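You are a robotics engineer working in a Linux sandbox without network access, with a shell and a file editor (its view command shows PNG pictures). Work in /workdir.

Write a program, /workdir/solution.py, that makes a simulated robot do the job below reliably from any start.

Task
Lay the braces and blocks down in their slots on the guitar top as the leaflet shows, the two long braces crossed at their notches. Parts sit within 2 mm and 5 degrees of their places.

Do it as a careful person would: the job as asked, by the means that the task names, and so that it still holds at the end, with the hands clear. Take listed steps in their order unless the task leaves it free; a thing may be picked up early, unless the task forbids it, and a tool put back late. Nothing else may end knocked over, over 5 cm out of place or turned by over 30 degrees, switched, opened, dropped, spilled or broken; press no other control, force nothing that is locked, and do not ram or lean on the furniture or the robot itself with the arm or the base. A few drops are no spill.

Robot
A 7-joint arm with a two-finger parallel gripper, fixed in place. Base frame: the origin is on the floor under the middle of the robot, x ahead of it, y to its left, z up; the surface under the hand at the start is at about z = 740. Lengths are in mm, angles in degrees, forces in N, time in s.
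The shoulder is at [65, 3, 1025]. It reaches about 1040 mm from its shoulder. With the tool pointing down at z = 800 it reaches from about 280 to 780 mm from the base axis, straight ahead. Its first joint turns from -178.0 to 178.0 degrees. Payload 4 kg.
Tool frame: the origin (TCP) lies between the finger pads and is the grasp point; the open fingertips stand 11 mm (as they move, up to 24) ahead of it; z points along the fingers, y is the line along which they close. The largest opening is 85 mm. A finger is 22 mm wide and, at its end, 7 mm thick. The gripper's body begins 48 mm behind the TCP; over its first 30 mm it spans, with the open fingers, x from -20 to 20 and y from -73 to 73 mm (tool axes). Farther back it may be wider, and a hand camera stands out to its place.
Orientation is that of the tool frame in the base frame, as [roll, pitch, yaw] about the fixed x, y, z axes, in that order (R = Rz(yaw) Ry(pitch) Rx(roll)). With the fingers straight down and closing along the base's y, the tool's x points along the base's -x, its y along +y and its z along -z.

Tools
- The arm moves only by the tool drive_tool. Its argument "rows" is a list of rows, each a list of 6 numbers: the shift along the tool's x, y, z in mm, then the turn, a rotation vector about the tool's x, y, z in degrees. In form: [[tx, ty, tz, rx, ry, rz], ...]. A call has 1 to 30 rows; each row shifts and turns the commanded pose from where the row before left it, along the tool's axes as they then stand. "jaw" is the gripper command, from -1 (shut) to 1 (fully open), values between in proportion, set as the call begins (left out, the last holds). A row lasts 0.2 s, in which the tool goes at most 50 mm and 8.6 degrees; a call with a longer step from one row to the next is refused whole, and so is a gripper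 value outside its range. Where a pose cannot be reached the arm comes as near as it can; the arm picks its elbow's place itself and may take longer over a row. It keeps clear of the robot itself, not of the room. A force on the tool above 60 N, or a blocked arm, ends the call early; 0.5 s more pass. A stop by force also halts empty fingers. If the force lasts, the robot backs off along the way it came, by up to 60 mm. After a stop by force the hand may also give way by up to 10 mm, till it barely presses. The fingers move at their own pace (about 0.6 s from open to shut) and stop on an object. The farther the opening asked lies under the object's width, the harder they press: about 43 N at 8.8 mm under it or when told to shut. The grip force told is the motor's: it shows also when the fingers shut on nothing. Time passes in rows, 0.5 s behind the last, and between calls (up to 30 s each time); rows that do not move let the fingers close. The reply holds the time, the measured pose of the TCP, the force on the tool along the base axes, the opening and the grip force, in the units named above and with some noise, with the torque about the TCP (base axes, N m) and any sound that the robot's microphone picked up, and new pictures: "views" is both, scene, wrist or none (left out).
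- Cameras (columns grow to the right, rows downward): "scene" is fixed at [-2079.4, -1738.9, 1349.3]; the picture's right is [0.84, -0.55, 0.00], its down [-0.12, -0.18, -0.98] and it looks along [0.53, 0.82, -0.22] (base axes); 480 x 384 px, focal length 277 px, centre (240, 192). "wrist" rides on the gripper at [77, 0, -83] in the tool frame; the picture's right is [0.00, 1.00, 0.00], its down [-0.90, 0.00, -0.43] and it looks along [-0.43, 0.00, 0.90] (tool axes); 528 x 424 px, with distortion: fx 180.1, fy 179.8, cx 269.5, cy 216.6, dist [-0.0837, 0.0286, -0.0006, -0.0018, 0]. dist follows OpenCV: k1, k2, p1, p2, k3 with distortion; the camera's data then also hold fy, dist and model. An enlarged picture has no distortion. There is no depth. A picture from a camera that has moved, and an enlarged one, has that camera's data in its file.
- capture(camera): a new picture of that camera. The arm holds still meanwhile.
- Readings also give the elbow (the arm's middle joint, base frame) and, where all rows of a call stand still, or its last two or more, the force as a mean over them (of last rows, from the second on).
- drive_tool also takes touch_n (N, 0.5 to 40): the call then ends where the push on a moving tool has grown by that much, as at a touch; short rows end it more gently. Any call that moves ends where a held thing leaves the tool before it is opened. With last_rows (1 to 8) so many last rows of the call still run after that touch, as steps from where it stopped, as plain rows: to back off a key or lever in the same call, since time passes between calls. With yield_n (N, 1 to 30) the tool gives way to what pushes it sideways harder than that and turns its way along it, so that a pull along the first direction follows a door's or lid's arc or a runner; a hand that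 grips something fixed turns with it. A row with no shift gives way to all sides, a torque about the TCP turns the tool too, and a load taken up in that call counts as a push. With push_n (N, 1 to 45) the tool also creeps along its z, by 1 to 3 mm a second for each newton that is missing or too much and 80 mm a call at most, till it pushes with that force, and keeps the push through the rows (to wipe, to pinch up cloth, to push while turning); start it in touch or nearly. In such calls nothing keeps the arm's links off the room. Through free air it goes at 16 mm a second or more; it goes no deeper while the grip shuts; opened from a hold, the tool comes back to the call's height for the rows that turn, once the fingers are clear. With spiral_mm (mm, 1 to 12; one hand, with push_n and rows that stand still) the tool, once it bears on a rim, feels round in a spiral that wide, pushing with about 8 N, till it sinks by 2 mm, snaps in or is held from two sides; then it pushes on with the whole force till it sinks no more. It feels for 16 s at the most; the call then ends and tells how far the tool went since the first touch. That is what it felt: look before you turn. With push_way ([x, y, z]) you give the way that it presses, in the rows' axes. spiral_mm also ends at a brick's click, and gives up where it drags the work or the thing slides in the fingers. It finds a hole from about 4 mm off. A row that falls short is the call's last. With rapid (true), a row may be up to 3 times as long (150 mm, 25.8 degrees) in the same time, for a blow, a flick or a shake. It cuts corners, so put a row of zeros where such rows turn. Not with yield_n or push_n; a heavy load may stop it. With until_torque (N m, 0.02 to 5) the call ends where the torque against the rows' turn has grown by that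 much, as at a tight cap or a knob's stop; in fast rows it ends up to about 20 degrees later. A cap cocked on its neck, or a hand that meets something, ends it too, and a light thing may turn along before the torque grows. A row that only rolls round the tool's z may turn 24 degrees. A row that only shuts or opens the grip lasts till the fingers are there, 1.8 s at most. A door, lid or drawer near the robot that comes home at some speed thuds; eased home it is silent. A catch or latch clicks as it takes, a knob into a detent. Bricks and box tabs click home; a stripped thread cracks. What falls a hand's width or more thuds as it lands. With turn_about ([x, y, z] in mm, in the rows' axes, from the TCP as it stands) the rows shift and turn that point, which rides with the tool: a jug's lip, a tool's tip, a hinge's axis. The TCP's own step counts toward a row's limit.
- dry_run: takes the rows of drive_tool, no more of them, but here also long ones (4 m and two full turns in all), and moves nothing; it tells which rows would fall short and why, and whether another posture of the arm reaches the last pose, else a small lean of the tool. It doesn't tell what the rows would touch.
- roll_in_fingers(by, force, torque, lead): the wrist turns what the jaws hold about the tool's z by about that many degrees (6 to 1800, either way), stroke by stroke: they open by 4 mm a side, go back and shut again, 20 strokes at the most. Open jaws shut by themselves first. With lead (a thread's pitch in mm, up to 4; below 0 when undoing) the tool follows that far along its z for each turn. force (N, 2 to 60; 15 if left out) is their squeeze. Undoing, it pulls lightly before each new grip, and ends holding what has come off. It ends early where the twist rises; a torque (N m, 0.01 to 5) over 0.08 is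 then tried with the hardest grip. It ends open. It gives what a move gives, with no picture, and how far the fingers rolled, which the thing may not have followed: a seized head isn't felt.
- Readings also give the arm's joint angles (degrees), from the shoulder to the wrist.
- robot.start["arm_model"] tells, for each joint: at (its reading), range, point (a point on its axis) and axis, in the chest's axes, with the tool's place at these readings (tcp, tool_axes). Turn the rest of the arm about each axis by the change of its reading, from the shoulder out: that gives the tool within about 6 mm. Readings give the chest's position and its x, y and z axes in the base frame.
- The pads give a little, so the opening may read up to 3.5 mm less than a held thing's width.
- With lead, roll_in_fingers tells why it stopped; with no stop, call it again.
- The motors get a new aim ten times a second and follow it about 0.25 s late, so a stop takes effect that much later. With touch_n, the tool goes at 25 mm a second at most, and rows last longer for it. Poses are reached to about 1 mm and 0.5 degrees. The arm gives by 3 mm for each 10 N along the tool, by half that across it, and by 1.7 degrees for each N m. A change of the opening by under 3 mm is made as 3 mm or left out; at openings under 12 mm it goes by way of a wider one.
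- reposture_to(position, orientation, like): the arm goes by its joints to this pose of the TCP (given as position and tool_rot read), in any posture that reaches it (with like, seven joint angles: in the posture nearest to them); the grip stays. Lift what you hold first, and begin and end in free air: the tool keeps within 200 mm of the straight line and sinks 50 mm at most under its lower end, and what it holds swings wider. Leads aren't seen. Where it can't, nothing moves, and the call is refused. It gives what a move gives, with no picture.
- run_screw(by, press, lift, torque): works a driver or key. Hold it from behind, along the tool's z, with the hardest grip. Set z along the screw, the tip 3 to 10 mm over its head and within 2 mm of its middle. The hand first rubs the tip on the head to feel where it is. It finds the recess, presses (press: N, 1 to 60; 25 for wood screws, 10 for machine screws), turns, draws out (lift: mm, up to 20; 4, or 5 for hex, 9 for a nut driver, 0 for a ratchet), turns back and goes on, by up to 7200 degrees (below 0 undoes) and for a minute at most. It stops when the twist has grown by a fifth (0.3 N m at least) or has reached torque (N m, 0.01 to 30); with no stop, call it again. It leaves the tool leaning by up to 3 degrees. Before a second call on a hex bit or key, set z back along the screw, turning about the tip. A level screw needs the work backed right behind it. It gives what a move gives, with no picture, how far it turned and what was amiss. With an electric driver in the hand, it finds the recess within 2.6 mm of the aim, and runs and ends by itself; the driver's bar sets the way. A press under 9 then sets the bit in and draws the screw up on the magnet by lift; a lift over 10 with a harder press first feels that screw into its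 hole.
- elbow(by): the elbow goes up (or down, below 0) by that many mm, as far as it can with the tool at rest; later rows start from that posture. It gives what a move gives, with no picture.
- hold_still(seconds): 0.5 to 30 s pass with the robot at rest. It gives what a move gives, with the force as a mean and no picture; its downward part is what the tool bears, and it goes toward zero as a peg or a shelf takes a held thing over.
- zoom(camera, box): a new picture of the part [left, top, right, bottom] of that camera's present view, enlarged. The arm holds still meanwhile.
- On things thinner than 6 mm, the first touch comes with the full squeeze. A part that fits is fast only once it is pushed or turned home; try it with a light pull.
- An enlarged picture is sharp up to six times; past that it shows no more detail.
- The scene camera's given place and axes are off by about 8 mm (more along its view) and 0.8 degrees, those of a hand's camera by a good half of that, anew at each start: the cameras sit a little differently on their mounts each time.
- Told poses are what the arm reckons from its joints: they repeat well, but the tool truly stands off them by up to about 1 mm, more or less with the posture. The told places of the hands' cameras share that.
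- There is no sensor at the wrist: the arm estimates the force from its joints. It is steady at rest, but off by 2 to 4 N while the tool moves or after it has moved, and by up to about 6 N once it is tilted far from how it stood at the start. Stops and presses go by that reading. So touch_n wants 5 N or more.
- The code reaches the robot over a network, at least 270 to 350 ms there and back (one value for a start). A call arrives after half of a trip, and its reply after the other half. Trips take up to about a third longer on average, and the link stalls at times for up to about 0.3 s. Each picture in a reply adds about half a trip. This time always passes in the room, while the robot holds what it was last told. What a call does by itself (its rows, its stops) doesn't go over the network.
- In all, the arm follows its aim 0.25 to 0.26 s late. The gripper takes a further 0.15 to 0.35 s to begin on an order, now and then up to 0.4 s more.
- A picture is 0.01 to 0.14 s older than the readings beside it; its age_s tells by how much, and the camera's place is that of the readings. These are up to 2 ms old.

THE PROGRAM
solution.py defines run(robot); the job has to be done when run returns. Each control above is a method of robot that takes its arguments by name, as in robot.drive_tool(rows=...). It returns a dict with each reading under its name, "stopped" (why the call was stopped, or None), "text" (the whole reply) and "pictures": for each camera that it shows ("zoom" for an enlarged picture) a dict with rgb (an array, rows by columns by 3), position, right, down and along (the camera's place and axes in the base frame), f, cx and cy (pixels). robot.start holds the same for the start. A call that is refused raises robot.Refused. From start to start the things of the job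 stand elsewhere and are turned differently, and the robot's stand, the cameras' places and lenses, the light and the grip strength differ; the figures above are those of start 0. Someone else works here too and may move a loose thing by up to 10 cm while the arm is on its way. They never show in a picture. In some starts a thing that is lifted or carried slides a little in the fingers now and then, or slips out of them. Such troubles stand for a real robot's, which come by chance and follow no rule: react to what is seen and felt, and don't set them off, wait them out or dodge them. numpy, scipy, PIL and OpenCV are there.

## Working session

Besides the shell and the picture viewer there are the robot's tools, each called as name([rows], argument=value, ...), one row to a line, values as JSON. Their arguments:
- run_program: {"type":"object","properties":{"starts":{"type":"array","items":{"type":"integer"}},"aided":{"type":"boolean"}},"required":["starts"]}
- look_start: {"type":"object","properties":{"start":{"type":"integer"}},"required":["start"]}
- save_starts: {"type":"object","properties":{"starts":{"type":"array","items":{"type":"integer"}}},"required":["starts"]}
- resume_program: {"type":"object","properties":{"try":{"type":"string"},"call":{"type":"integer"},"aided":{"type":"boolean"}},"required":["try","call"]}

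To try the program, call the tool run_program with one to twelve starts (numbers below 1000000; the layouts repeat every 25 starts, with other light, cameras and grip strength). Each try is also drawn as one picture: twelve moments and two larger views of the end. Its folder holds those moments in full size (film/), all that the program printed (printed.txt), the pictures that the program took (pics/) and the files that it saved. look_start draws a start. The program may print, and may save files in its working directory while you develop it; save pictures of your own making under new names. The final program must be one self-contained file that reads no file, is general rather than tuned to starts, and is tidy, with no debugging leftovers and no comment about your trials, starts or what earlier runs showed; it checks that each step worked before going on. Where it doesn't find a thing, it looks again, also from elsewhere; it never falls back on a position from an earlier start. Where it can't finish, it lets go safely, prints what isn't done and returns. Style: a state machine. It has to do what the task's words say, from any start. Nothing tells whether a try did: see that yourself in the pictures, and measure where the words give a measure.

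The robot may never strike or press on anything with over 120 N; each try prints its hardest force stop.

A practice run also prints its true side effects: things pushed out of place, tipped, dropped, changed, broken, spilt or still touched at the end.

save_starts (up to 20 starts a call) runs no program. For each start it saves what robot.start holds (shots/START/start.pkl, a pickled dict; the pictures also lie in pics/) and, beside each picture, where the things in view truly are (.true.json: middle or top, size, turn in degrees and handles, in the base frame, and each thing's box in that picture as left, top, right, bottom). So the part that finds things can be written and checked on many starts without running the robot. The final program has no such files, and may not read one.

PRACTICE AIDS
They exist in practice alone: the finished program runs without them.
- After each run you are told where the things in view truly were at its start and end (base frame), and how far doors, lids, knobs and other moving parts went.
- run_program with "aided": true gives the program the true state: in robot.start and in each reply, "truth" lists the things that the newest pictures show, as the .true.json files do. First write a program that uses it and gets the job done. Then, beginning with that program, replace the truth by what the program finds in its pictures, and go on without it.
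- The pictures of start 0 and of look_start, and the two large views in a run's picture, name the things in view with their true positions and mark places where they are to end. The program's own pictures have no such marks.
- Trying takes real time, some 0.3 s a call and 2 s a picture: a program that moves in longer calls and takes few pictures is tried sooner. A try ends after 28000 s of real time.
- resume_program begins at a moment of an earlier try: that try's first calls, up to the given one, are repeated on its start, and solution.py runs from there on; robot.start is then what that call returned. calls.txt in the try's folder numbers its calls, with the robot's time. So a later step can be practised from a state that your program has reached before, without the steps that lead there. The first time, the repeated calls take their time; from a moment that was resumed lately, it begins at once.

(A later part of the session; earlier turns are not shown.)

```bash
cd /workdir/dev; ls; wc -l p*.py; cat mk.sh; cat p1_geo.py
```

```text
b10.txt
b2.txt
b3.txt
b4.txt
b5.txt
b6.txt
b7.txt
b8.txt
b9.txt
base.py
devlog.py
dl.py
e1.py
e2.py
e3.py
e4.py
e5.py
e6.py
e7.py
e8.py
ed.py
f.sh
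g.sh
g17.npy
hook_drop.py
hook_probe.py
hook_roll.py
hook_roll2.py
lg.sh
lg2.sh
lib.py
mk.sh
p1_geo.py
p2_vis.py
p2b_fit.py
p3_arm.py
p4_scene.py
p5_plan.py
p6_job.py
rim.npy
side.txt
t1.py
t10.py
t11.py
t12.py
t13.py
t14.py
t15.py
t16.py
t17.py
t2.py
t20.py
t21.py
t23.py
t24.py
t25.py
t26.py
t27.py
t28.py
t29.py
t3.py
t30.py
t31.py
t32.py
t33.py
t34.py
t35.py
t36.py
t37.py
t38.py
t4.py
t40.py
t41.py
t42.py
t43.py
t44.py
t45.py
t46.py
t47.py
t48.py
t49.py
t5.py
t50.py
t51.py
t6.py
t7.py
t8.py
t9.py
tab.py
v0.py
vars.txt
x_fine.py
x_roll.py
x_roll2.py
x_roll3.py
x_survey.py
   231 p1_geo.py
   251 p2_vis.py
    46 p2b_fit.py
   137 p3_arm.py
   346 p4_scene.py
   368 p5_plan.py
   692 p6_job.py
  2071 total
cd /workdir/dev; cat p1_geo.py p2_vis.py p2b_fit.py p3_arm.py p4_scene.py $(ls p5_plan.py p6_job.py 2>/dev/null) > lib.py
cat lib.py devlog.py > ../solution.py
"""Lay the braces and blocks into the template on the guitar top, in the leaflet's order.

The hand camera is calibrated on the template.  Each part is then found on the bench, gripped,
measured in the fingers, lined up over its slot, felt home, let go and looked at again.
Lengths are in mm, angles in degrees, poses are 4 x 4 matrices in the base frame.
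"""
import collections
import contextlib
import copy
import functools
import itertools

import cv2
import numpy as np
from scipy import ndimage
from scipy.spatial import ConvexHull
from scipy.spatial.transform import Rotation

# ------------------------------------------------------------------ the kit
# Board frame: origin on the bench under the mat's middle, x away from the robot, y to the neck.
BENCH_Z = 740.0
BOARD_HALF, BOARD_SHIFT, BOARD_TOP = (162.0, 224.5), 3.0, 12.0
MAT_TOP, SLOT_DEPTH, SLOT_PLAY = 18.7, 3.7, 0.8
SLOT_FLOOR = MAT_TOP - SLOT_DEPTH
MAT_OUTLINE = [(-202.5, 0), (-200, 36), (-190, 75), (-170, 107), (-150, 123), (-120, 136),
               (-90, 140), (-60, 138), (-30, 130), (0, 117), (30, 104), (55, 100), (80, 102),
               (110, 106), (135, 108), (160, 102), (180, 87), (195, 66), (203, 42), (206, 0)]
SOUND_HOLE = (0.0, 82.0, 41.0)
NOTCH_AT, NOTCH_WIDTH = 15.0, 10.8
REST_HEIGHT = 10.0
LEAFLET_HALF, LEAFLET_RIDGE, LEAFLET_HEIGHT = (96.5, 210.0), 48.0, 265.0

# kind: length, width, height, length and end height of the scallops, colour
KINDS = {
    "flat strip": (130, 16, 8, 0, 0, "light"),
    "square cleat": (17, 17, 7, 0, 0, "dark"),
    "bridge plate": (74, 22, 4, 0, 0, "dark"),
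    "short brace": (46, 7, 11, 13.8, 4.7, "light"),
    "thick brace": (190, 12, 17, 45, 4.7, "light"),
    "tone bar": (125, 8, 13, 37.5, 4.7, "light"),
    "long lower brace": (290, 9, 16, 45, 4.7, "light"),
    "long upper brace": (290, 9, 16, 45, 4.7, "light"),
    "tail block": (62, 15, 40, 0, 0, "dark"),
    "neck block": (55, 28, 40, 0, 0, "dark"),
}
LOWER, UPPER, PLATE = "long lower brace", "long upper brace", "bridge plate"

# The slots in the leaflet's order: kind, x, y, heading (for a long brace, towards its notch).
SLOTS = [
    ("flat strip", 0.0, 162.0, 0), ("square cleat", -62.1, -162.8, 45), (PLATE, 0.0, -61.6, 0),
    ("short brace", -52.0, 103.3, 90), ("short brace", 52.0, 103.3, 90),
    ("short brace", -71.0, -20.6, -42), ("short brace", 71.0, -20.6, 42),
    ("short brace", -103.1, -58.6, -42), ("short brace", 103.1, -58.6, 42),
    ("thick brace", 0.0, 138.1, 0), ("tone bar", 18.0, -108.7, -24), ("tone bar", -4.0, -142.7, -24),
    (LOWER, 10.1, -7.9, 132), (UPPER, -10.1, -7.9, 48),
    ("tail block", 0.0, -188.7, 0), ("neck block", 0.0, 189.7, 0),
]

# ------------------------------------------------------------------ the robot
UPPER_ARM, FOREARM, HAND_LENGTH = 421.0, 314.4, 309.5
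CAMERA_PLACE, CAMERA_TILT = (76.7, 0.0, -83.5), 25.5
FINGER_HALF, FINGER_THICK = 11.0, 7.5
PICTURE_SIZE = (528, 424)
RELEASE = 6.0


# ------------------------------------------------------------------ poses
def pose(place=(0, 0, 0), yaw=0.0, pitch=0.0, roll=0.0):
    angles = np.radians([yaw, pitch, roll])
    (cy, cp, cr), (sy, sp, sr) = np.cos(angles), np.sin(angles)
    return np.array([[cy * cp, cy * sp * sr - sy * cr, cy * sp * cr + sy * sr, place[0]],
                     [sy * cp, sy * sp * sr + cy * cr, sy * sp * cr - cy * sr, place[1]],
                     [-sp, cp * sr, cp * cr, place[2]], [0, 0, 0, 1]])


def twist(six):
    """The pose for a shift and a rotation vector."""
    out = np.eye(4)
    out[:3, :3] = cv2.Rodrigues(np.radians(np.asarray(six[3:6], float)))[0]
    out[:3, 3] = six[:3]
    return out


def untwist(T):
    return np.r_[T[:3, 3], Rotation.from_matrix(T[:3, :3]).as_rotvec(degrees=True)]


def inv(T):
    return np.linalg.inv(T)


def apply(T, points):
    return np.asarray(points, float) @ T[:3, :3].T + T[:3, 3]


def heading(T):
    return float(np.degrees(np.arctan2(T[1, 0], T[0, 0])))


def wrap(angle, period=360.0):
    return (angle + period / 2) % period - period / 2


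def shifted(T, by):
    out = T.copy()
    out[:3, 3] += by
    return out


def raised(T, by):
    return shifted(T, (0, 0, by))


def moved(T, six):
    """T shifted along, and turned about its own origin in, the base axes."""
    out = shifted(T, six[:3])
    out[:3, :3] = twist(six)[:3, :3] @ T[:3, :3]
    return out


FLIP = np.diag([1.0, -1.0, -1.0, 1.0])
MOUNT = pose(CAMERA_PLACE, pitch=-CAMERA_TILT) @ pose(yaw=90)


def hand(place, yaw, lean=0.0, roll=0.0):
    """Fingers down, the camera on the side `yaw`; they lean towards that side by `lean`."""
    return pose(place, yaw, -lean, roll) @ FLIP


def hand_angles(T):
    yaw, pitch, roll = Rotation.from_matrix((T @ FLIP)[:3, :3]).as_euler("ZYX", degrees=True)
    return yaw, -pitch, roll


def aimed(target, yaw, lean, distance):
    """The hand's pose that has `target` on the camera's axis at that distance."""
    T = hand((0, 0, 0), yaw, lean)
    return shifted(T, np.asarray(target, float) - apply(T @ MOUNT, (0, 0, distance)))


def tip_length(opening):
    return float(np.interp(opening, [0, 13, 26, 43, 65, 85], [24.3, 24.4, 24.0, 22.3, 18.1, 11.2]))


def solve(residuals, x0, sigma, prior=None, scale=1.0, rounds=4):
    """Robust Gauss-Newton; x is drawn towards `prior` with the spreads `sigma`."""
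    x, sigma = np.array(x0, float), np.asarray(sigma, float)
    prior = np.zeros_like(x) if prior is None else prior
    for _ in range(rounds):
        r = residuals(x)
        J = np.stack([(residuals(x + d) - r) / 0.01 for d in 0.01 * np.eye(len(x))], 1)
        w = 1 / (1 + (r / scale) ** 2) / scale ** 2
        x -= np.linalg.solve(J.T @ (J * w[:, None]) + np.diag(sigma ** -2.0),
                             J.T @ (w * r) + (x - prior) / sigma ** 2)
    return x


# ------------------------------------------------------------------ solids
def corners(low, high):
    return np.array(list(itertools.product(*zip(low, high))), float)


class Shape:
    """A profile in x and z, drawn out along y.  The origin is the middle of its foot."""

    def __init__(self, kind):
        self.length, self.width, self.height, scallop, end, colour = KINDS[kind]
        self.dark, self.scalloped = colour == "dark", scallop > 0
        half, top = self.length / 2, self.height
        rise = [(half - scallop * t, end + (top - end) * t ** 1.5) for t in np.linspace(0, 1, 5)]
        rise = rise if scallop else [(half, top)]
        left, right = NOTCH_AT - NOTCH_WIDTH / 2, NOTCH_AT + NOTCH_WIDTH / 2
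        under = [(left, 0), (left, top / 2), (right, top / 2), (right, 0)] if kind == UPPER else []
        over = [(right, top), (right, top / 2), (left, top / 2), (left, top)] if kind == LOWER else []
        self.profile = np.array([(-half, 0)] + under + [(half, 0)] + rise + over
                                + [(-x, z) for x, z in rise[::-1]], float)
        self.rise = np.array(rise[::-1]).T
        self.size = np.array([self.length, self.width, self.height], float)
        self.corners = corners((-half, -self.width / 2, 0), (half, self.width / 2, top))
        sides = [np.insert(self.profile, 1, s * self.width / 2, axis=1) for s in (-1, 1)]
        count = len(self.profile)
        self.faces = sides + [np.array([sides[0][i - 1], sides[0][i], sides[1][i], sides[1][i - 1]])
                              for i in range(count)]
        self.vertices = np.vstack(sides)
        self._sample_edges(sides)

    def top(self, x):
        return float(np.interp(abs(x), *self.rise))

    def _sample_edges(self, sides):
        """Points on the convex edges, each with its direction and its two faces' normals."""
        steps = np.roll(sides[0], -1, 0) - sides[0]
        normals = np.cross((0, -1, 0), steps) * -1
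        normals /= np.linalg.norm(normals, axis=1)[:, None]
        edges = []
        for i, normal in enumerate(normals):
            for side, sign in zip(sides, (-1, 1)):
                edges.append((side[i], side[i] + steps[i], normal, (0, sign, 0)))
            if normals[i - 1] @ steps[i] < -0.2 * np.linalg.norm(steps[i]):
                edges.append((sides[0][i], sides[1][i], normals[i - 1], normal))
        rows = []
        for a, b, first, second in edges:
            length = np.linalg.norm(b - a)
            count = int(np.ceil(length / (1.0 if length < 30 else 2.5)))
            rows += [np.r_[a + (b - a) * t / length, (b - a) / length, first, second]
                     for t in (np.arange(count) + 0.5) * length / count if 0.7 < t < length - 0.7]
        self.points, self.tangents, self.first, self.second = np.split(np.array(rows), 4, axis=1)


SHAPES = {kind: Shape(kind) for kind in KINDS}
REST_BARS = [corners((x - 5, -17, 0), (x + 5, 17, REST_HEIGHT)) for x in (-22.5, 22.5)]
REST_BARS.append(corners((-22, -10, 0), (22, 10, 4)))
LEAFLET = np.vstack([corners((-LEAFLET_HALF[0], -LEAFLET_HALF[1], 0), (*LEAFLET_HALF, 4)),
                     corners((LEAFLET_RIDGE, -LEAFLET_HALF[1], 0), (LEAFLET_RIDGE + 10, LEAFLET_HALF[1], LEAFLET_HEIGHT))])


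def finger_solids(opening, margin=0.0):
    """The gripper as convex point sets in the tool frame."""
    tip, gap, m = tip_length(opening), opening / 2, margin
    solids = [corners((-20 - m, -45 - m, -85), (20 + m, 45 + m, -48 + m))]
    for s in (-1, 1):
        solids.append(corners((-FINGER_HALF - m, s * (gap - m), tip - 40),
                              (FINGER_HALF + m, s * (gap + FINGER_THICK + m), tip + m)))
        solids.append(corners((-FINGER_HALF - m, s * (gap + 3), tip - 20), (FINGER_HALF + m, s * (gap + 14.3), tip - 5.5)))
        solids.append(np.vstack([
            corners((-14 - m, s * (gap + 3 - m), tip - 24), (14 + m, s * (gap + 14.3 + m), tip - 16 + m)),
            corners((-20 - m, s * (gap + 1 - m), tip - 50), (20 + m, s * (gap + 30 + m), tip - 38)),
            corners((-20 - m, s * 5, -85), (20 + m, s * (max(gap + 32, 58) + m), -70))]))
    return solids
```

```bash
cd /workdir/dev; cat p5_plan.py
```

```text
# ------------------------------------------------------------------ room for the hand
ABOVE, HOVER, MOST_LEAN = 70.0, 32.0, 68.0
ROLL_FROM, ROLL_ROOM, ROLL_GRIP, PINNING = 31.0, 82.0, 1.5, (6.0, 3.0)
PAD = np.array([(x, 0, -z) for x in np.arange(-10.5, 11) for z in np.arange(0.25, 24, 0.5)])


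def skin(points, step):
    """Points about `step` apart on the hull of these points."""
    found = []
    for a, b, c in points[ConvexHull(points).simplices]:
        count = int(max(np.linalg.norm(b - a), np.linalg.norm(c - a), np.linalg.norm(c - b)) / step) + 1
        weights = np.array([(i, j, count - i - j) for i in range(count + 1) for j in range(count + 1 - i)])
        found.append(weights @ np.array([a, b, c]) / count)
    found = np.vstack([points] + found)
    return np.vstack([points, found[np.unique(np.floor(found / step), axis=0, return_index=True)[1]]])


@functools.lru_cache(maxsize=None)
def hand_points(opening):
    body, *fingers = finger_solids(opening)
    housing = [corners((-42, -45, -330), (42, 45, -78)), corners((40, -45, -125), (102, 45, -68))]
    return np.vstack([skin(solid, step) for solid, step in
                      zip([body] + fingers + housing, (10, 3, 4, 6, 3, 4, 6, 25, 12))])


class Room:
    """The scene's solids, for asking how far points keep off them."""

    def __init__(self, scene, *without, mat=True):
        self.scene = scene
        solids = [s for i, s in enumerate(scene.fixtures()) if mat or i not in (1, 2)]
        solids += scene.rest_bars() + [part.solid() for part in scene.parts(*without)]
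        self.solids = [(s.min(0) - 30, s.max(0) + 30, np.unique(ConvexHull(s).equations.round(5), axis=0))
                       for s in solids]
        self.to_board = inv(scene.board)

    def clearance(self, points):
        """The least distance to a solid or a wall, 30 at the most."""
        least = min(30.0, *(self.scene.bounds[1] - apply(self.to_board, points)[:, :2].max(0)))
        lowest, highest = points.min(0), points.max(0)
        for low, high, planes in self.solids:
            if (lowest < high).all() and (highest > low).all():
                near = points[((points > low) & (points < high)).all(1)]
                least = (near @ planes[:, :3].T + planes[:, 3]).max(1).min(initial=least)
        return least

    def around_hand(self, T, opening):
        return self.clearance(apply(T, hand_points(round(opening))))


# ------------------------------------------------------------------ ways to take and lay a part
# `lean` and `roll` are those of the hand as it sets the part down.
Grasp = collections.namedtuple("Grasp", "tool opening width lean roll purpose")
Stroke = collections.namedtuple("Stroke", "start end arc result")
LAY, MOVE, TURN = "lay in its slot", "move into the open", "turn onto its foot"


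def seatings(kind, T):
    """The poses in which a part of this kind is as good as at T."""
    shape = SHAPES[kind]
    step = 360 if kind in (LOWER, UPPER) else 90 if shape.length == shape.width else 180
    return [T @ pose(yaw=turn) for turn in range(0, 360, step)]


def stance(part):
    """A frame under the part's middle with z upwards, and the part's axes along its x, y and z."""
    turn = part.pose[:3, :3]
    up = int(np.abs(turn[2]).argmax())
    axes = [axis for axis in range(3) if axis != up] + [up]
    frame = np.eye(4)
    frame[:3, 0], frame[:3, 2] = turn[:, axes[0]], turn[:, up] * np.sign(turn[2, up])
    frame[:3, 1] = np.cross(frame[:3, 2], frame[:3, 0])
    frame[:3, 3] = part.middle - frame[:3, 2] * part.shape.size[up] / 2
    return frame, axes


def cross_section(part, frame):
    """The frame moved under the part's cross-section there, its width, and the height of its lower shoulder."""
    points = apply(inv(frame) @ part.pose, part.shape.points)
    _, y, z = points[np.abs(points[:, 0]) < np.abs(points[:, 0]).min() + 5].T
    middle = (y.min() + y.max()) / 2
    top = min(z[y <= middle].max(), z[y >= middle].max())
    return frame @ pose((0, middle, z.min())), np.ptp(y), top - z.min()


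def rights(part, frame):
    """Whether a quarter turn that brings the frame's x upwards gets the part nearer to its foot."""
    before, after = part.pose[2, 2], frame[:3, 0] @ part.pose[:3, 2]
    return after > before + 0.5 if part.shape.scalloped else abs(after) > 0.5


def is_level(part):
    return np.abs(part.pose[2, :3]).max() > 0.995


def within(zone, points):
    """Whether any of the points lies in the box whose half axes are those of the frame `zone`."""
    return (np.abs(apply(inv(zone), points)) < 1).all(1).any()


def needs_rolling(part):
    """Whether it is one of the longer braces and lies on its side."""
    return part.shape.scalloped and part.shape.length > 70 and abs(part.pose[2, 1]) > 0.95


class Planner:
    """Chooses grasps, ways and places that the arm reaches and that touch nothing."""

    def __init__(self, arm, scene):
        self.arm, self.scene = arm, scene
        self.failed, self.kept_free = [], None

    def workable(self, T):
        return self.arm.reaches(T, 1) and self.arm.reaches(raised(T, ABOVE), 1)

    def laying(self, part, held, seat, width, room=None):
        """The best seat for a part that is held so, with its cost; None if the hand does not fit."""
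        room, options = room or Room(self.scene, part, mat=False), []
        for T in seatings(part.kind, seat):
            tool = T @ inv(held)
            lowest = apply(tool, hand_points(round(width)))[:, 2].min() - self.scene.level
            if tool[2, 2] < -0.85 and lowest > SLOT_FLOOR + 0.4 and self.workable(tool):
                gap = room.around_hand(tool, width + RELEASE)
                if gap > 0.5:
                    spin = self.arm.joints(tool)[2]
                    options.append((3 * max(0, 3.5 - gap) + max(0, MAT_TOP - lowest) + (spin / 110) ** 2, T))
        return min(options, key=lambda option: option[0], default=None)

    def holds(self, part, purpose):
        """Ways to hold the part, as (cost, frame, width, top, tips' height, lean, roll, skew)."""
        frame, axes = stance(part)
        frame = pose((*part.middle[:2], part.solid()[:, 2].min()), heading(frame))
        shape, height = part.shape, part.shape.size[axes[2]]
        for turn in (0, 180, 90, 270):
            along, across = axes[:2] if turn % 180 == 0 else axes[1::-1]
            span, width = shape.size[[along, across]]
            if width > 70 or (shape.scalloped and axes[2] == 2 and across == 0):
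                continue
            best, best_lean, reach, side = 0.0, 0, max(span / 2 - 8, 5), frame @ pose(yaw=turn)
            if purpose == LAY:
                lows = {max(SLOT_DEPTH + 0.7, height - d) if height > 5 else 1.0
                        for d in (min(0.62 * height, 19), 0.42 * height, 4.0)}
                best, reach = 42.0 if span > 250 else 0.0, 25 if span > 100 else 0.15 * span
                tilts = [(lean, 0, 0) for lean in (0, 6, -6, 12, -12, 18, 24)
                         if abs(lean) < 2.2 * height and (across == 1 or span == width)]
            elif purpose == TURN:
                lows, best, best_lean, reach = {max(1.0, height - 20)}, max(0.0, 9.5 - span / 2), MOST_LEAN - 90, 1
                tilts = [(lean, 0, 0) for lean in (0, -11, -22) if rights(part, side)
                         and -lean < 3.5 * (height - 7) + 1 and MOST_LEAN - lean > np.degrees(np.arctan2(span, height)) + 10]
            else:
                reach = max(shape.rise[0, 0] - FINGER_HALF, 1) if shape.scalloped and across == 2 else reach
                tilts = list(itertools.product((0, 10, -10, 20, -20, 30, 40), (0, 7, -7, 14, -14), (0, 20, -20, 35, -35)))
            for offset in best + reach * np.array([0, 0.3, -0.3, 0.6, -0.6, 1, -1]):
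                at, top = side @ pose((offset, 0, 0)), height if axes[2] != 2 or along else shape.top(offset)
                if purpose == MOVE:
                    at, width, top = cross_section(part, at)
                    over_mat = self.scene.level + MAT_TOP + 1.0 - at[2, 3]
                    lows = {max(1.0, low) for low in (top - 22, 0.45 * top, top - 4, over_mat) if low < top - 1.5}
                for low, (lean, roll, skew) in itertools.product(lows, tilts):
                    overlap = top - low - (width + 11) * abs(np.sin(np.radians(roll)))
                    if overlap > (1.5 if purpose == MOVE and not roll else 2.5):
                        cost = (3 * abs(offset - best) / reach + 5 * (low - min(lows)) / height + 12 * max(0, 2.5 - overlap)
                                + ((lean - best_lean) / 10) ** 2 + (roll / 4) ** 2 + (skew / 9) ** 2)
                        yield cost, at, width, top, low, lean, roll, skew

    def grasp(self, part, purpose, seat=None):
        """The cost of the best grasp for this purpose, and the grasp; None if there is no room for one."""
        room, at_slot, best = Room(self.scene, part), Room(self.scene, part, mat=False), (np.inf, None)
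        for cost, frame, width, top, low, lean, roll, skew in sorted(self.holds(part, purpose), key=lambda h: h[0]):
            if cost >= best[0]:
                break
            tool = hand((0, 0, 0), skew, lean, roll) @ pose((0, 0, -tip_length(width)))
            if not self.arm.reaches(frame @ raised(tool, low), -15):
                continue
            span = width / np.cos(np.radians(skew)) + 2 * FINGER_HALF * abs(np.tan(np.radians(skew)))
            for play in (6.0, 3.5, 2.0):
                opening = max(span + 2 * play, 12.0)
                lowest = min(apply(tool, hand_points(round(o)))[:, 2].min() for o in (width, min(opening, 85)))
                T = raised(tool, low - lowest)
                pad = apply(T, PAD + (0, 0, tip_length(width)))
                T = frame @ shifted(T, -np.r_[pad[pad[:, 2] < top].mean(0)[:2], 0])
                fits = opening <= 85 and apply(T, hand_points(round(width)))[:, 2].min() > self.scene.level + 0.5
                gap = room.around_hand(T, opening) if fits and self.workable(T) else -1
                gap = min(gap, room.around_hand(T, width) + 1) if gap > 0.7 and purpose == MOVE else gap
                total = cost + 2.5 * max(0, 4 - gap) + (6 - play) + (self.arm.joints(T)[2] / 110) ** 2
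                total += 8 * sum(np.linalg.norm((T - other)[:3] * (30, 0, 30, 1)) < 8 for other in self.failed)
                if gap > 0.7 and total < best[0]:
                    laying = self.laying(part, inv(T) @ part.pose, seat, width, at_slot) if purpose == LAY else (0,)
                    if laying is not None and total + laying[0] < best[0]:
                        best = total + laying[0], Grasp(T, opening, width, MOST_LEAN if purpose == TURN else lean, roll / 2, purpose)
        return best

    def hover(self, part, held, seat):
        """The hand's pose beside the slot in which the camera has the part against plain ground."""
        room, options = Room(self.scene, part), []
        seen = part.shape.points[apply(held, part.shape.points)[:, 0] > -FINGER_HALF]
        ahead = apply(held, seen)[:, 0]
        for along, side, aside in itertools.product((0, 8, -8, 16, -16), (1, -1), (10, 16, 22, 28)):
            T = raised(seat, HOVER) @ pose((along, side * (part.shape.width + aside), 0))
            tool, points = T @ inv(held), apply(T, seen)
            eye = apply(tool, CAMERA_PLACE)
            behind = eye + (points - eye) * (self.scene.level + MAT_TOP - eye[2]) / (points[:, 2:] - eye[2])
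            plain = np.minimum(self.scene.plain(behind), 5.0)
            if self.arm.reaches(tool) and room.clearance(points) > 8:
                worth = 2 * plain[ahead > ahead.max() - 2].mean() + plain.mean()
                options.append((worth - (abs(along) + aside) / 20, tool))
        return max(options, key=lambda option: option[0], default=(0, raised(seat, ABOVE) @ inv(held)))[1]

    def on_rim(self, part, held, seat, width):
        """Where the part is to rest on the mat first, a little aside."""
        level = raised(seat, SLOT_DEPTH)
        room = Room(self.scene, part, mat=False)

        def worth(T):
            gaps = room.around_hand(T @ inv(held), width), room.clearance(apply(raised(T, -0.2), part.shape.points))
            return min(*gaps, 2.5) - np.linalg.norm(T[:2, 3] - self.scene.board[:2, 3]) / 20

        return max((level @ pose((0, aside, 0)) for aside in (2.6, -2.6)), key=worth)

    def walls(self, lengths):
        """Frames at the foot of the board's side edges, that far from a corner, x pointing outwards."""
        return [self.scene.board @ pose((end * (BOARD_HALF[0] - length), BOARD_SHIFT + side * BOARD_HALF[1], 0), 90 * side)
                for length, end, side in itertools.product(lengths, (1, -1), (1, -1))]

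    def rolling_places(self, part):
        """The zones by the board in which the part may be rolled up, each with the loose parts in the way."""
        scene, half, found = self.scene, part.shape.length / 2, []
        room = Room(scene, *scene.loose)
        for wall in self.walls((45, 80, 115, 150)):
            line = apply(wall, np.linspace((ROLL_FROM, -half, 4), (ROLL_FROM, half, 4), 30))
            tools = [wall @ hand((x, 0, tip_length(0)), turn) for x, turn in ((ROLL_FROM + 26, 0), (ROLL_FROM, 90), (ROLL_FROM, -90))]
            if (apply(room.to_board, line)[:, 0].min() > scene.bounds[0, 0] + 28 and room.clearance(line) > 23
                    and all(self.workable(T) and room.around_hand(T, 20) > 3 for T in tools)):
                zone = wall @ np.diag([ROLL_ROOM, half + 17, 1000, 1])
                found.append((zone, [p for p in scene.loose if p is not part and within(zone, apply(p.pose, p.shape.points))]))
        return sorted(found, key=lambda place: len(place[1]))

    def places(self, part, held, grasp):
        """The hand's poses, but for their height, for setting the part down, with margins; the best first."""
        scene, here, options = self.scene, self.arm.tool, []
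        lying = Part(part.kind, hand((0, 0, 0), 0, grasp.lean, grasp.roll) @ held)
        if needs_rolling(lying):
            facing = np.degrees(np.arctan2(lying.pose[1, 2], lying.pose[0, 2]))
            for zone in (zone for zone, in_the_way in self.rolling_places(part) if not in_the_way):
                tool = hand((0, 0, 0), heading(zone) - facing, grasp.lean, grasp.roll)
                yield shifted(tool, apply(zone, (ROLL_FROM / ROLL_ROOM, 0, 0)) - Part(part.kind, tool @ held).middle), 12
        for x, y, turn in itertools.product(range(-140, 400, 30), range(-540, 541, 30), range(-120, 121, 30)):
            tool = hand(apply(scene.board, (x, y, 0)), heading(scene.board) + turn, grasp.lean, grasp.roll)
            if 370 < np.linalg.norm((tool[:3, 3] - self.arm.shoulder)[:2]) < 660 and abs(y) > BOARD_HALF[1] + 30:
                outwards = (tool @ held)[:3, 2] @ scene.board[:3, 0]
                options.append((np.linalg.norm((tool - here)[:2, 3]) + abs(wrap(hand_angles(tool)[0] - hand_angles(here)[0]))
                                - 300 * outwards + 2 * max(0, abs(turn) - 90), tool))
        options.sort(key=lambda option: option[0])
        for margin, (_, tool) in itertools.product((29, 15, 8), options):
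            if self.kept_free is None or not within(self.kept_free, apply(tool @ held, part.shape.points[::3])):
                yield tool, margin

    def free_place(self, part, held, grasp, avoid):
        """The hand's pose for setting the part down: in the open, or by the board if it is to be rolled up."""
        room, scene = Room(self.scene, part), self.scene
        points = apply(held, part.shape.points[::3])
        solid = np.vstack([apply(held, part.shape.vertices), hand_points(round(grasp.width))])
        for tool, margin in self.places(part, held, grasp):
            tool = raised(tool, scene.level - apply(tool, solid)[:, 2].min())
            if (self.workable(tool) and all(np.linalg.norm((tool[:3, 3] - other)[:2]) > 70 for other in avoid)
                    and (apply(room.to_board @ tool, points)[:, :2] > scene.bounds[0] + 25).all()
                    and room.clearance(apply(tool, points)) > margin
                    and room.around_hand(tool, min(grasp.width + RELEASE, 85)) > margin / 8
                    and self.route(raised(tool, 25), part, points) is not None):
                return tool
        return None

    def best_stroke(self, part, options):
        """Of (worth, stroke) pairs, the best one that the shut hand has room for."""
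        room, good = Room(self.scene, part), []
        for worth, stroke in options:
            gaps = [room.around_hand(T, 0) for T in stroke[:2]]
            if gaps[0] > 1.2 and gaps[1] > 0.5 and all(self.workable(T) for T in stroke[:2]):
                good.append((worth + 3 * min(gaps[0], 5) - abs(self.arm.joints(stroke.start)[2]) / 100, stroke))
        return max(good, key=lambda option: option[0], default=(0, None))[1]

    def drag(self, part):
        """A pull on the part's top that brings it to where the fingers fit round it."""
        room, (frame, axes), options = Room(self.scene, part), stance(part), []
        frame, width, _ = cross_section(part, pose(part.middle, heading(frame)))
        points = apply(raised(part.pose, 1.5), part.shape.points)
        local, length = apply(inv(frame) @ part.pose, part.shape.points), part.shape.size[axes[0]]
        starts = []
        for x, y, turn in itertools.product((0, 0.3 * length, -0.3 * length), range(-9, 10, 3), range(0, 360, 90)):
            if abs(y) < width / 2 + 4:
                top = local[np.abs(local[:, 0] - x) < FINGER_HALF, 2].max()
                starts.append((abs(x) / 8 + abs(y), frame @ hand((x, y, top + tip_length(0)), turn)))
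        grips = [frame @ hand((x * length, 0, tip_length(width) + 1.5), 0) for x in (0, 0.33, -0.33)]
        for angle, way in itertools.product(range(0, 360, 45), (14, 22, 32, 48, 70)):
            step = (frame @ pose(yaw=angle))[:3, 0] * way
            free = min(room.clearance(points + step * share) for share in (0.25, 0.5, 0.75, 1))
            on_bench = (apply(room.to_board, points + step)[:, :2] > self.scene.bounds[0] + 5).all()
            if on_bench and free > min(room.clearance(points), 1) - 0.5:
                gap = max(room.around_hand(shifted(T, step), min(width + 10, 85)) - 2 * (T is not grips[0]) for T in grips)
                may_topple = angle % 180 > 0 and local[:, 2].max() > 1.5 * width
                options += [(3 * min(gap, 8) - way / 8 - 14 * may_topple, step)] if gap > 1 else []
        options.sort(key=lambda option: -option[0])
        return self.best_stroke(part, (
            (worth - cost, Stroke(start, raised(shifted(start, step), -3), [], shifted(part.pose, 0.8 * step)))
            for worth, step in options[:3] for cost, start in starts))

    def tipping(self, part):
        """A push that brings a fallen part nearer to its foot."""
        frame, axes = stance(part)
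        width, height = part.shape.size[axes[1:]]
        strokes = self.rolling if width > height else self.toppling
        sides = [side for side in (frame @ pose(yaw=yaw) for yaw in (90, 270)) if rights(part, side)]
        return self.best_stroke(part, ((0, stroke) for side in sides for stroke in strokes(part, side, width, height)))

    def toppling(self, part, side, width, height):
        """Pushes from this side that topple a part that stands tall."""
        fallen = side @ pose((-(width + height) / 2, 0, 0)) @ inv(side)
        if Room(self.scene, part).clearance(apply(fallen @ fallen, part.solid())) >= 5:
            angles, x, tip = np.radians(np.arange(0, 61, 7.5)), width / 2 + FINGER_HALF, tip_length(0)
            arc = [(width * (cos - 1) - (height - 3) * sin, 0, (width + 1) * sin + (height - 3) * (cos - 1))
                   for sin, cos in zip(np.sin(angles), np.cos(angles))]
            for turn in (0, 180):
                yield Stroke(side @ hand((x + 7, 0, tip), turn), side @ hand((x, 0, tip + height - 3), turn),
                             np.array(arc) @ side[:3, :3].T, shifted(part.pose, -4 * side[:3, 0]))

    def rolling(self, part, side, width, height):
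        """Pushes from this side that pin a flat part to the board, lift it and roll it over the edge."""
        for wall in self.walls((BOARD_HALF[0],)):
            out, along, _ = apply(inv(wall), side[:3, 3])
            if wall[:3, 0] @ side[:3, 0] > 0.96 and -2 < out - width / 2 < 35 and abs(along) < BOARD_HALF[0] - 30:
                edge, angles = wall @ pose((0, along, 0)), np.radians(np.arange(0, 91, 15))
                near, high, tip = width - PINNING[0], width - PINNING[1], tip_length(0)
                way = [(near, 0, z) for z in np.linspace(ROLL_GRIP, BOARD_TOP, 4)[:-1]]
                way += [(near * cos, 0, BOARD_TOP + high * sin) for sin, cos in zip(np.sin(angles), np.cos(angles))]
                way += [(x, 0, BOARD_TOP + high) for x in (-3.5, -7)]
                upright = edge @ pose((-9, 0, BOARD_TOP), pitch=-90) @ pose((width / 2, 0, -height / 2)) @ inv(side)
                for turn in (0, 180):
                    yield Stroke(edge @ hand((out + width / 2 + FINGER_HALF + 8, 0, tip), turn),
                                 edge @ hand((near + FINGER_HALF, 0, tip + ROLL_GRIP), turn),
                                 (np.array(way) - way[0]) @ edge[:3, :3].T, upright @ part.pose)

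    def route(self, goal, carried=None, points=None, opening=None):
        """Goals that take the hand, and the points that it carries, up, across and down to `goal`."""
        room, here = Room(self.scene, carried), self.arm.tool
        body = np.vstack([hand_points(round(opening or self.arm.opening))] + ([] if points is None else [points]))

        def lifted(T, height):
            return raised(T, max(0.0, self.scene.level + height - apply(T, body)[:, 2].min()))

        def drawn_in(T, by):
            return shifted(T, -by * self.scene.board[:3, 0])

        best = (-np.inf, None)
        for back, height in itertools.product((0, 80, 160), (48, 66, 110)):
            ends = [lifted(here, height), lifted(goal, height)]
            vias = [drawn_in(T, min(back, max(0.0, apply(room.to_board, T[:3, 3])[0]))) for T in ends]
            goals = [ends[0]] + (vias if back else []) + [ends[1]]
            poses = self.arm.path(goals[1:], 22.0, goals[0], 4.0)
            if all(self.arm.reaches(T, -6) for T in poses):
                gap = min(room.clearance(apply(T, body)) for T in poses)
                if gap > best[0]:
                    best = gap, goals + [goal]
                if gap > 14:
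                    break
        at_ends = min(room.clearance(apply(lifted(T, 48), body)) for T in (here, goal))
        return best[1] if best[0] > np.clip(at_ends - 1.5, 0, 3) else None
```

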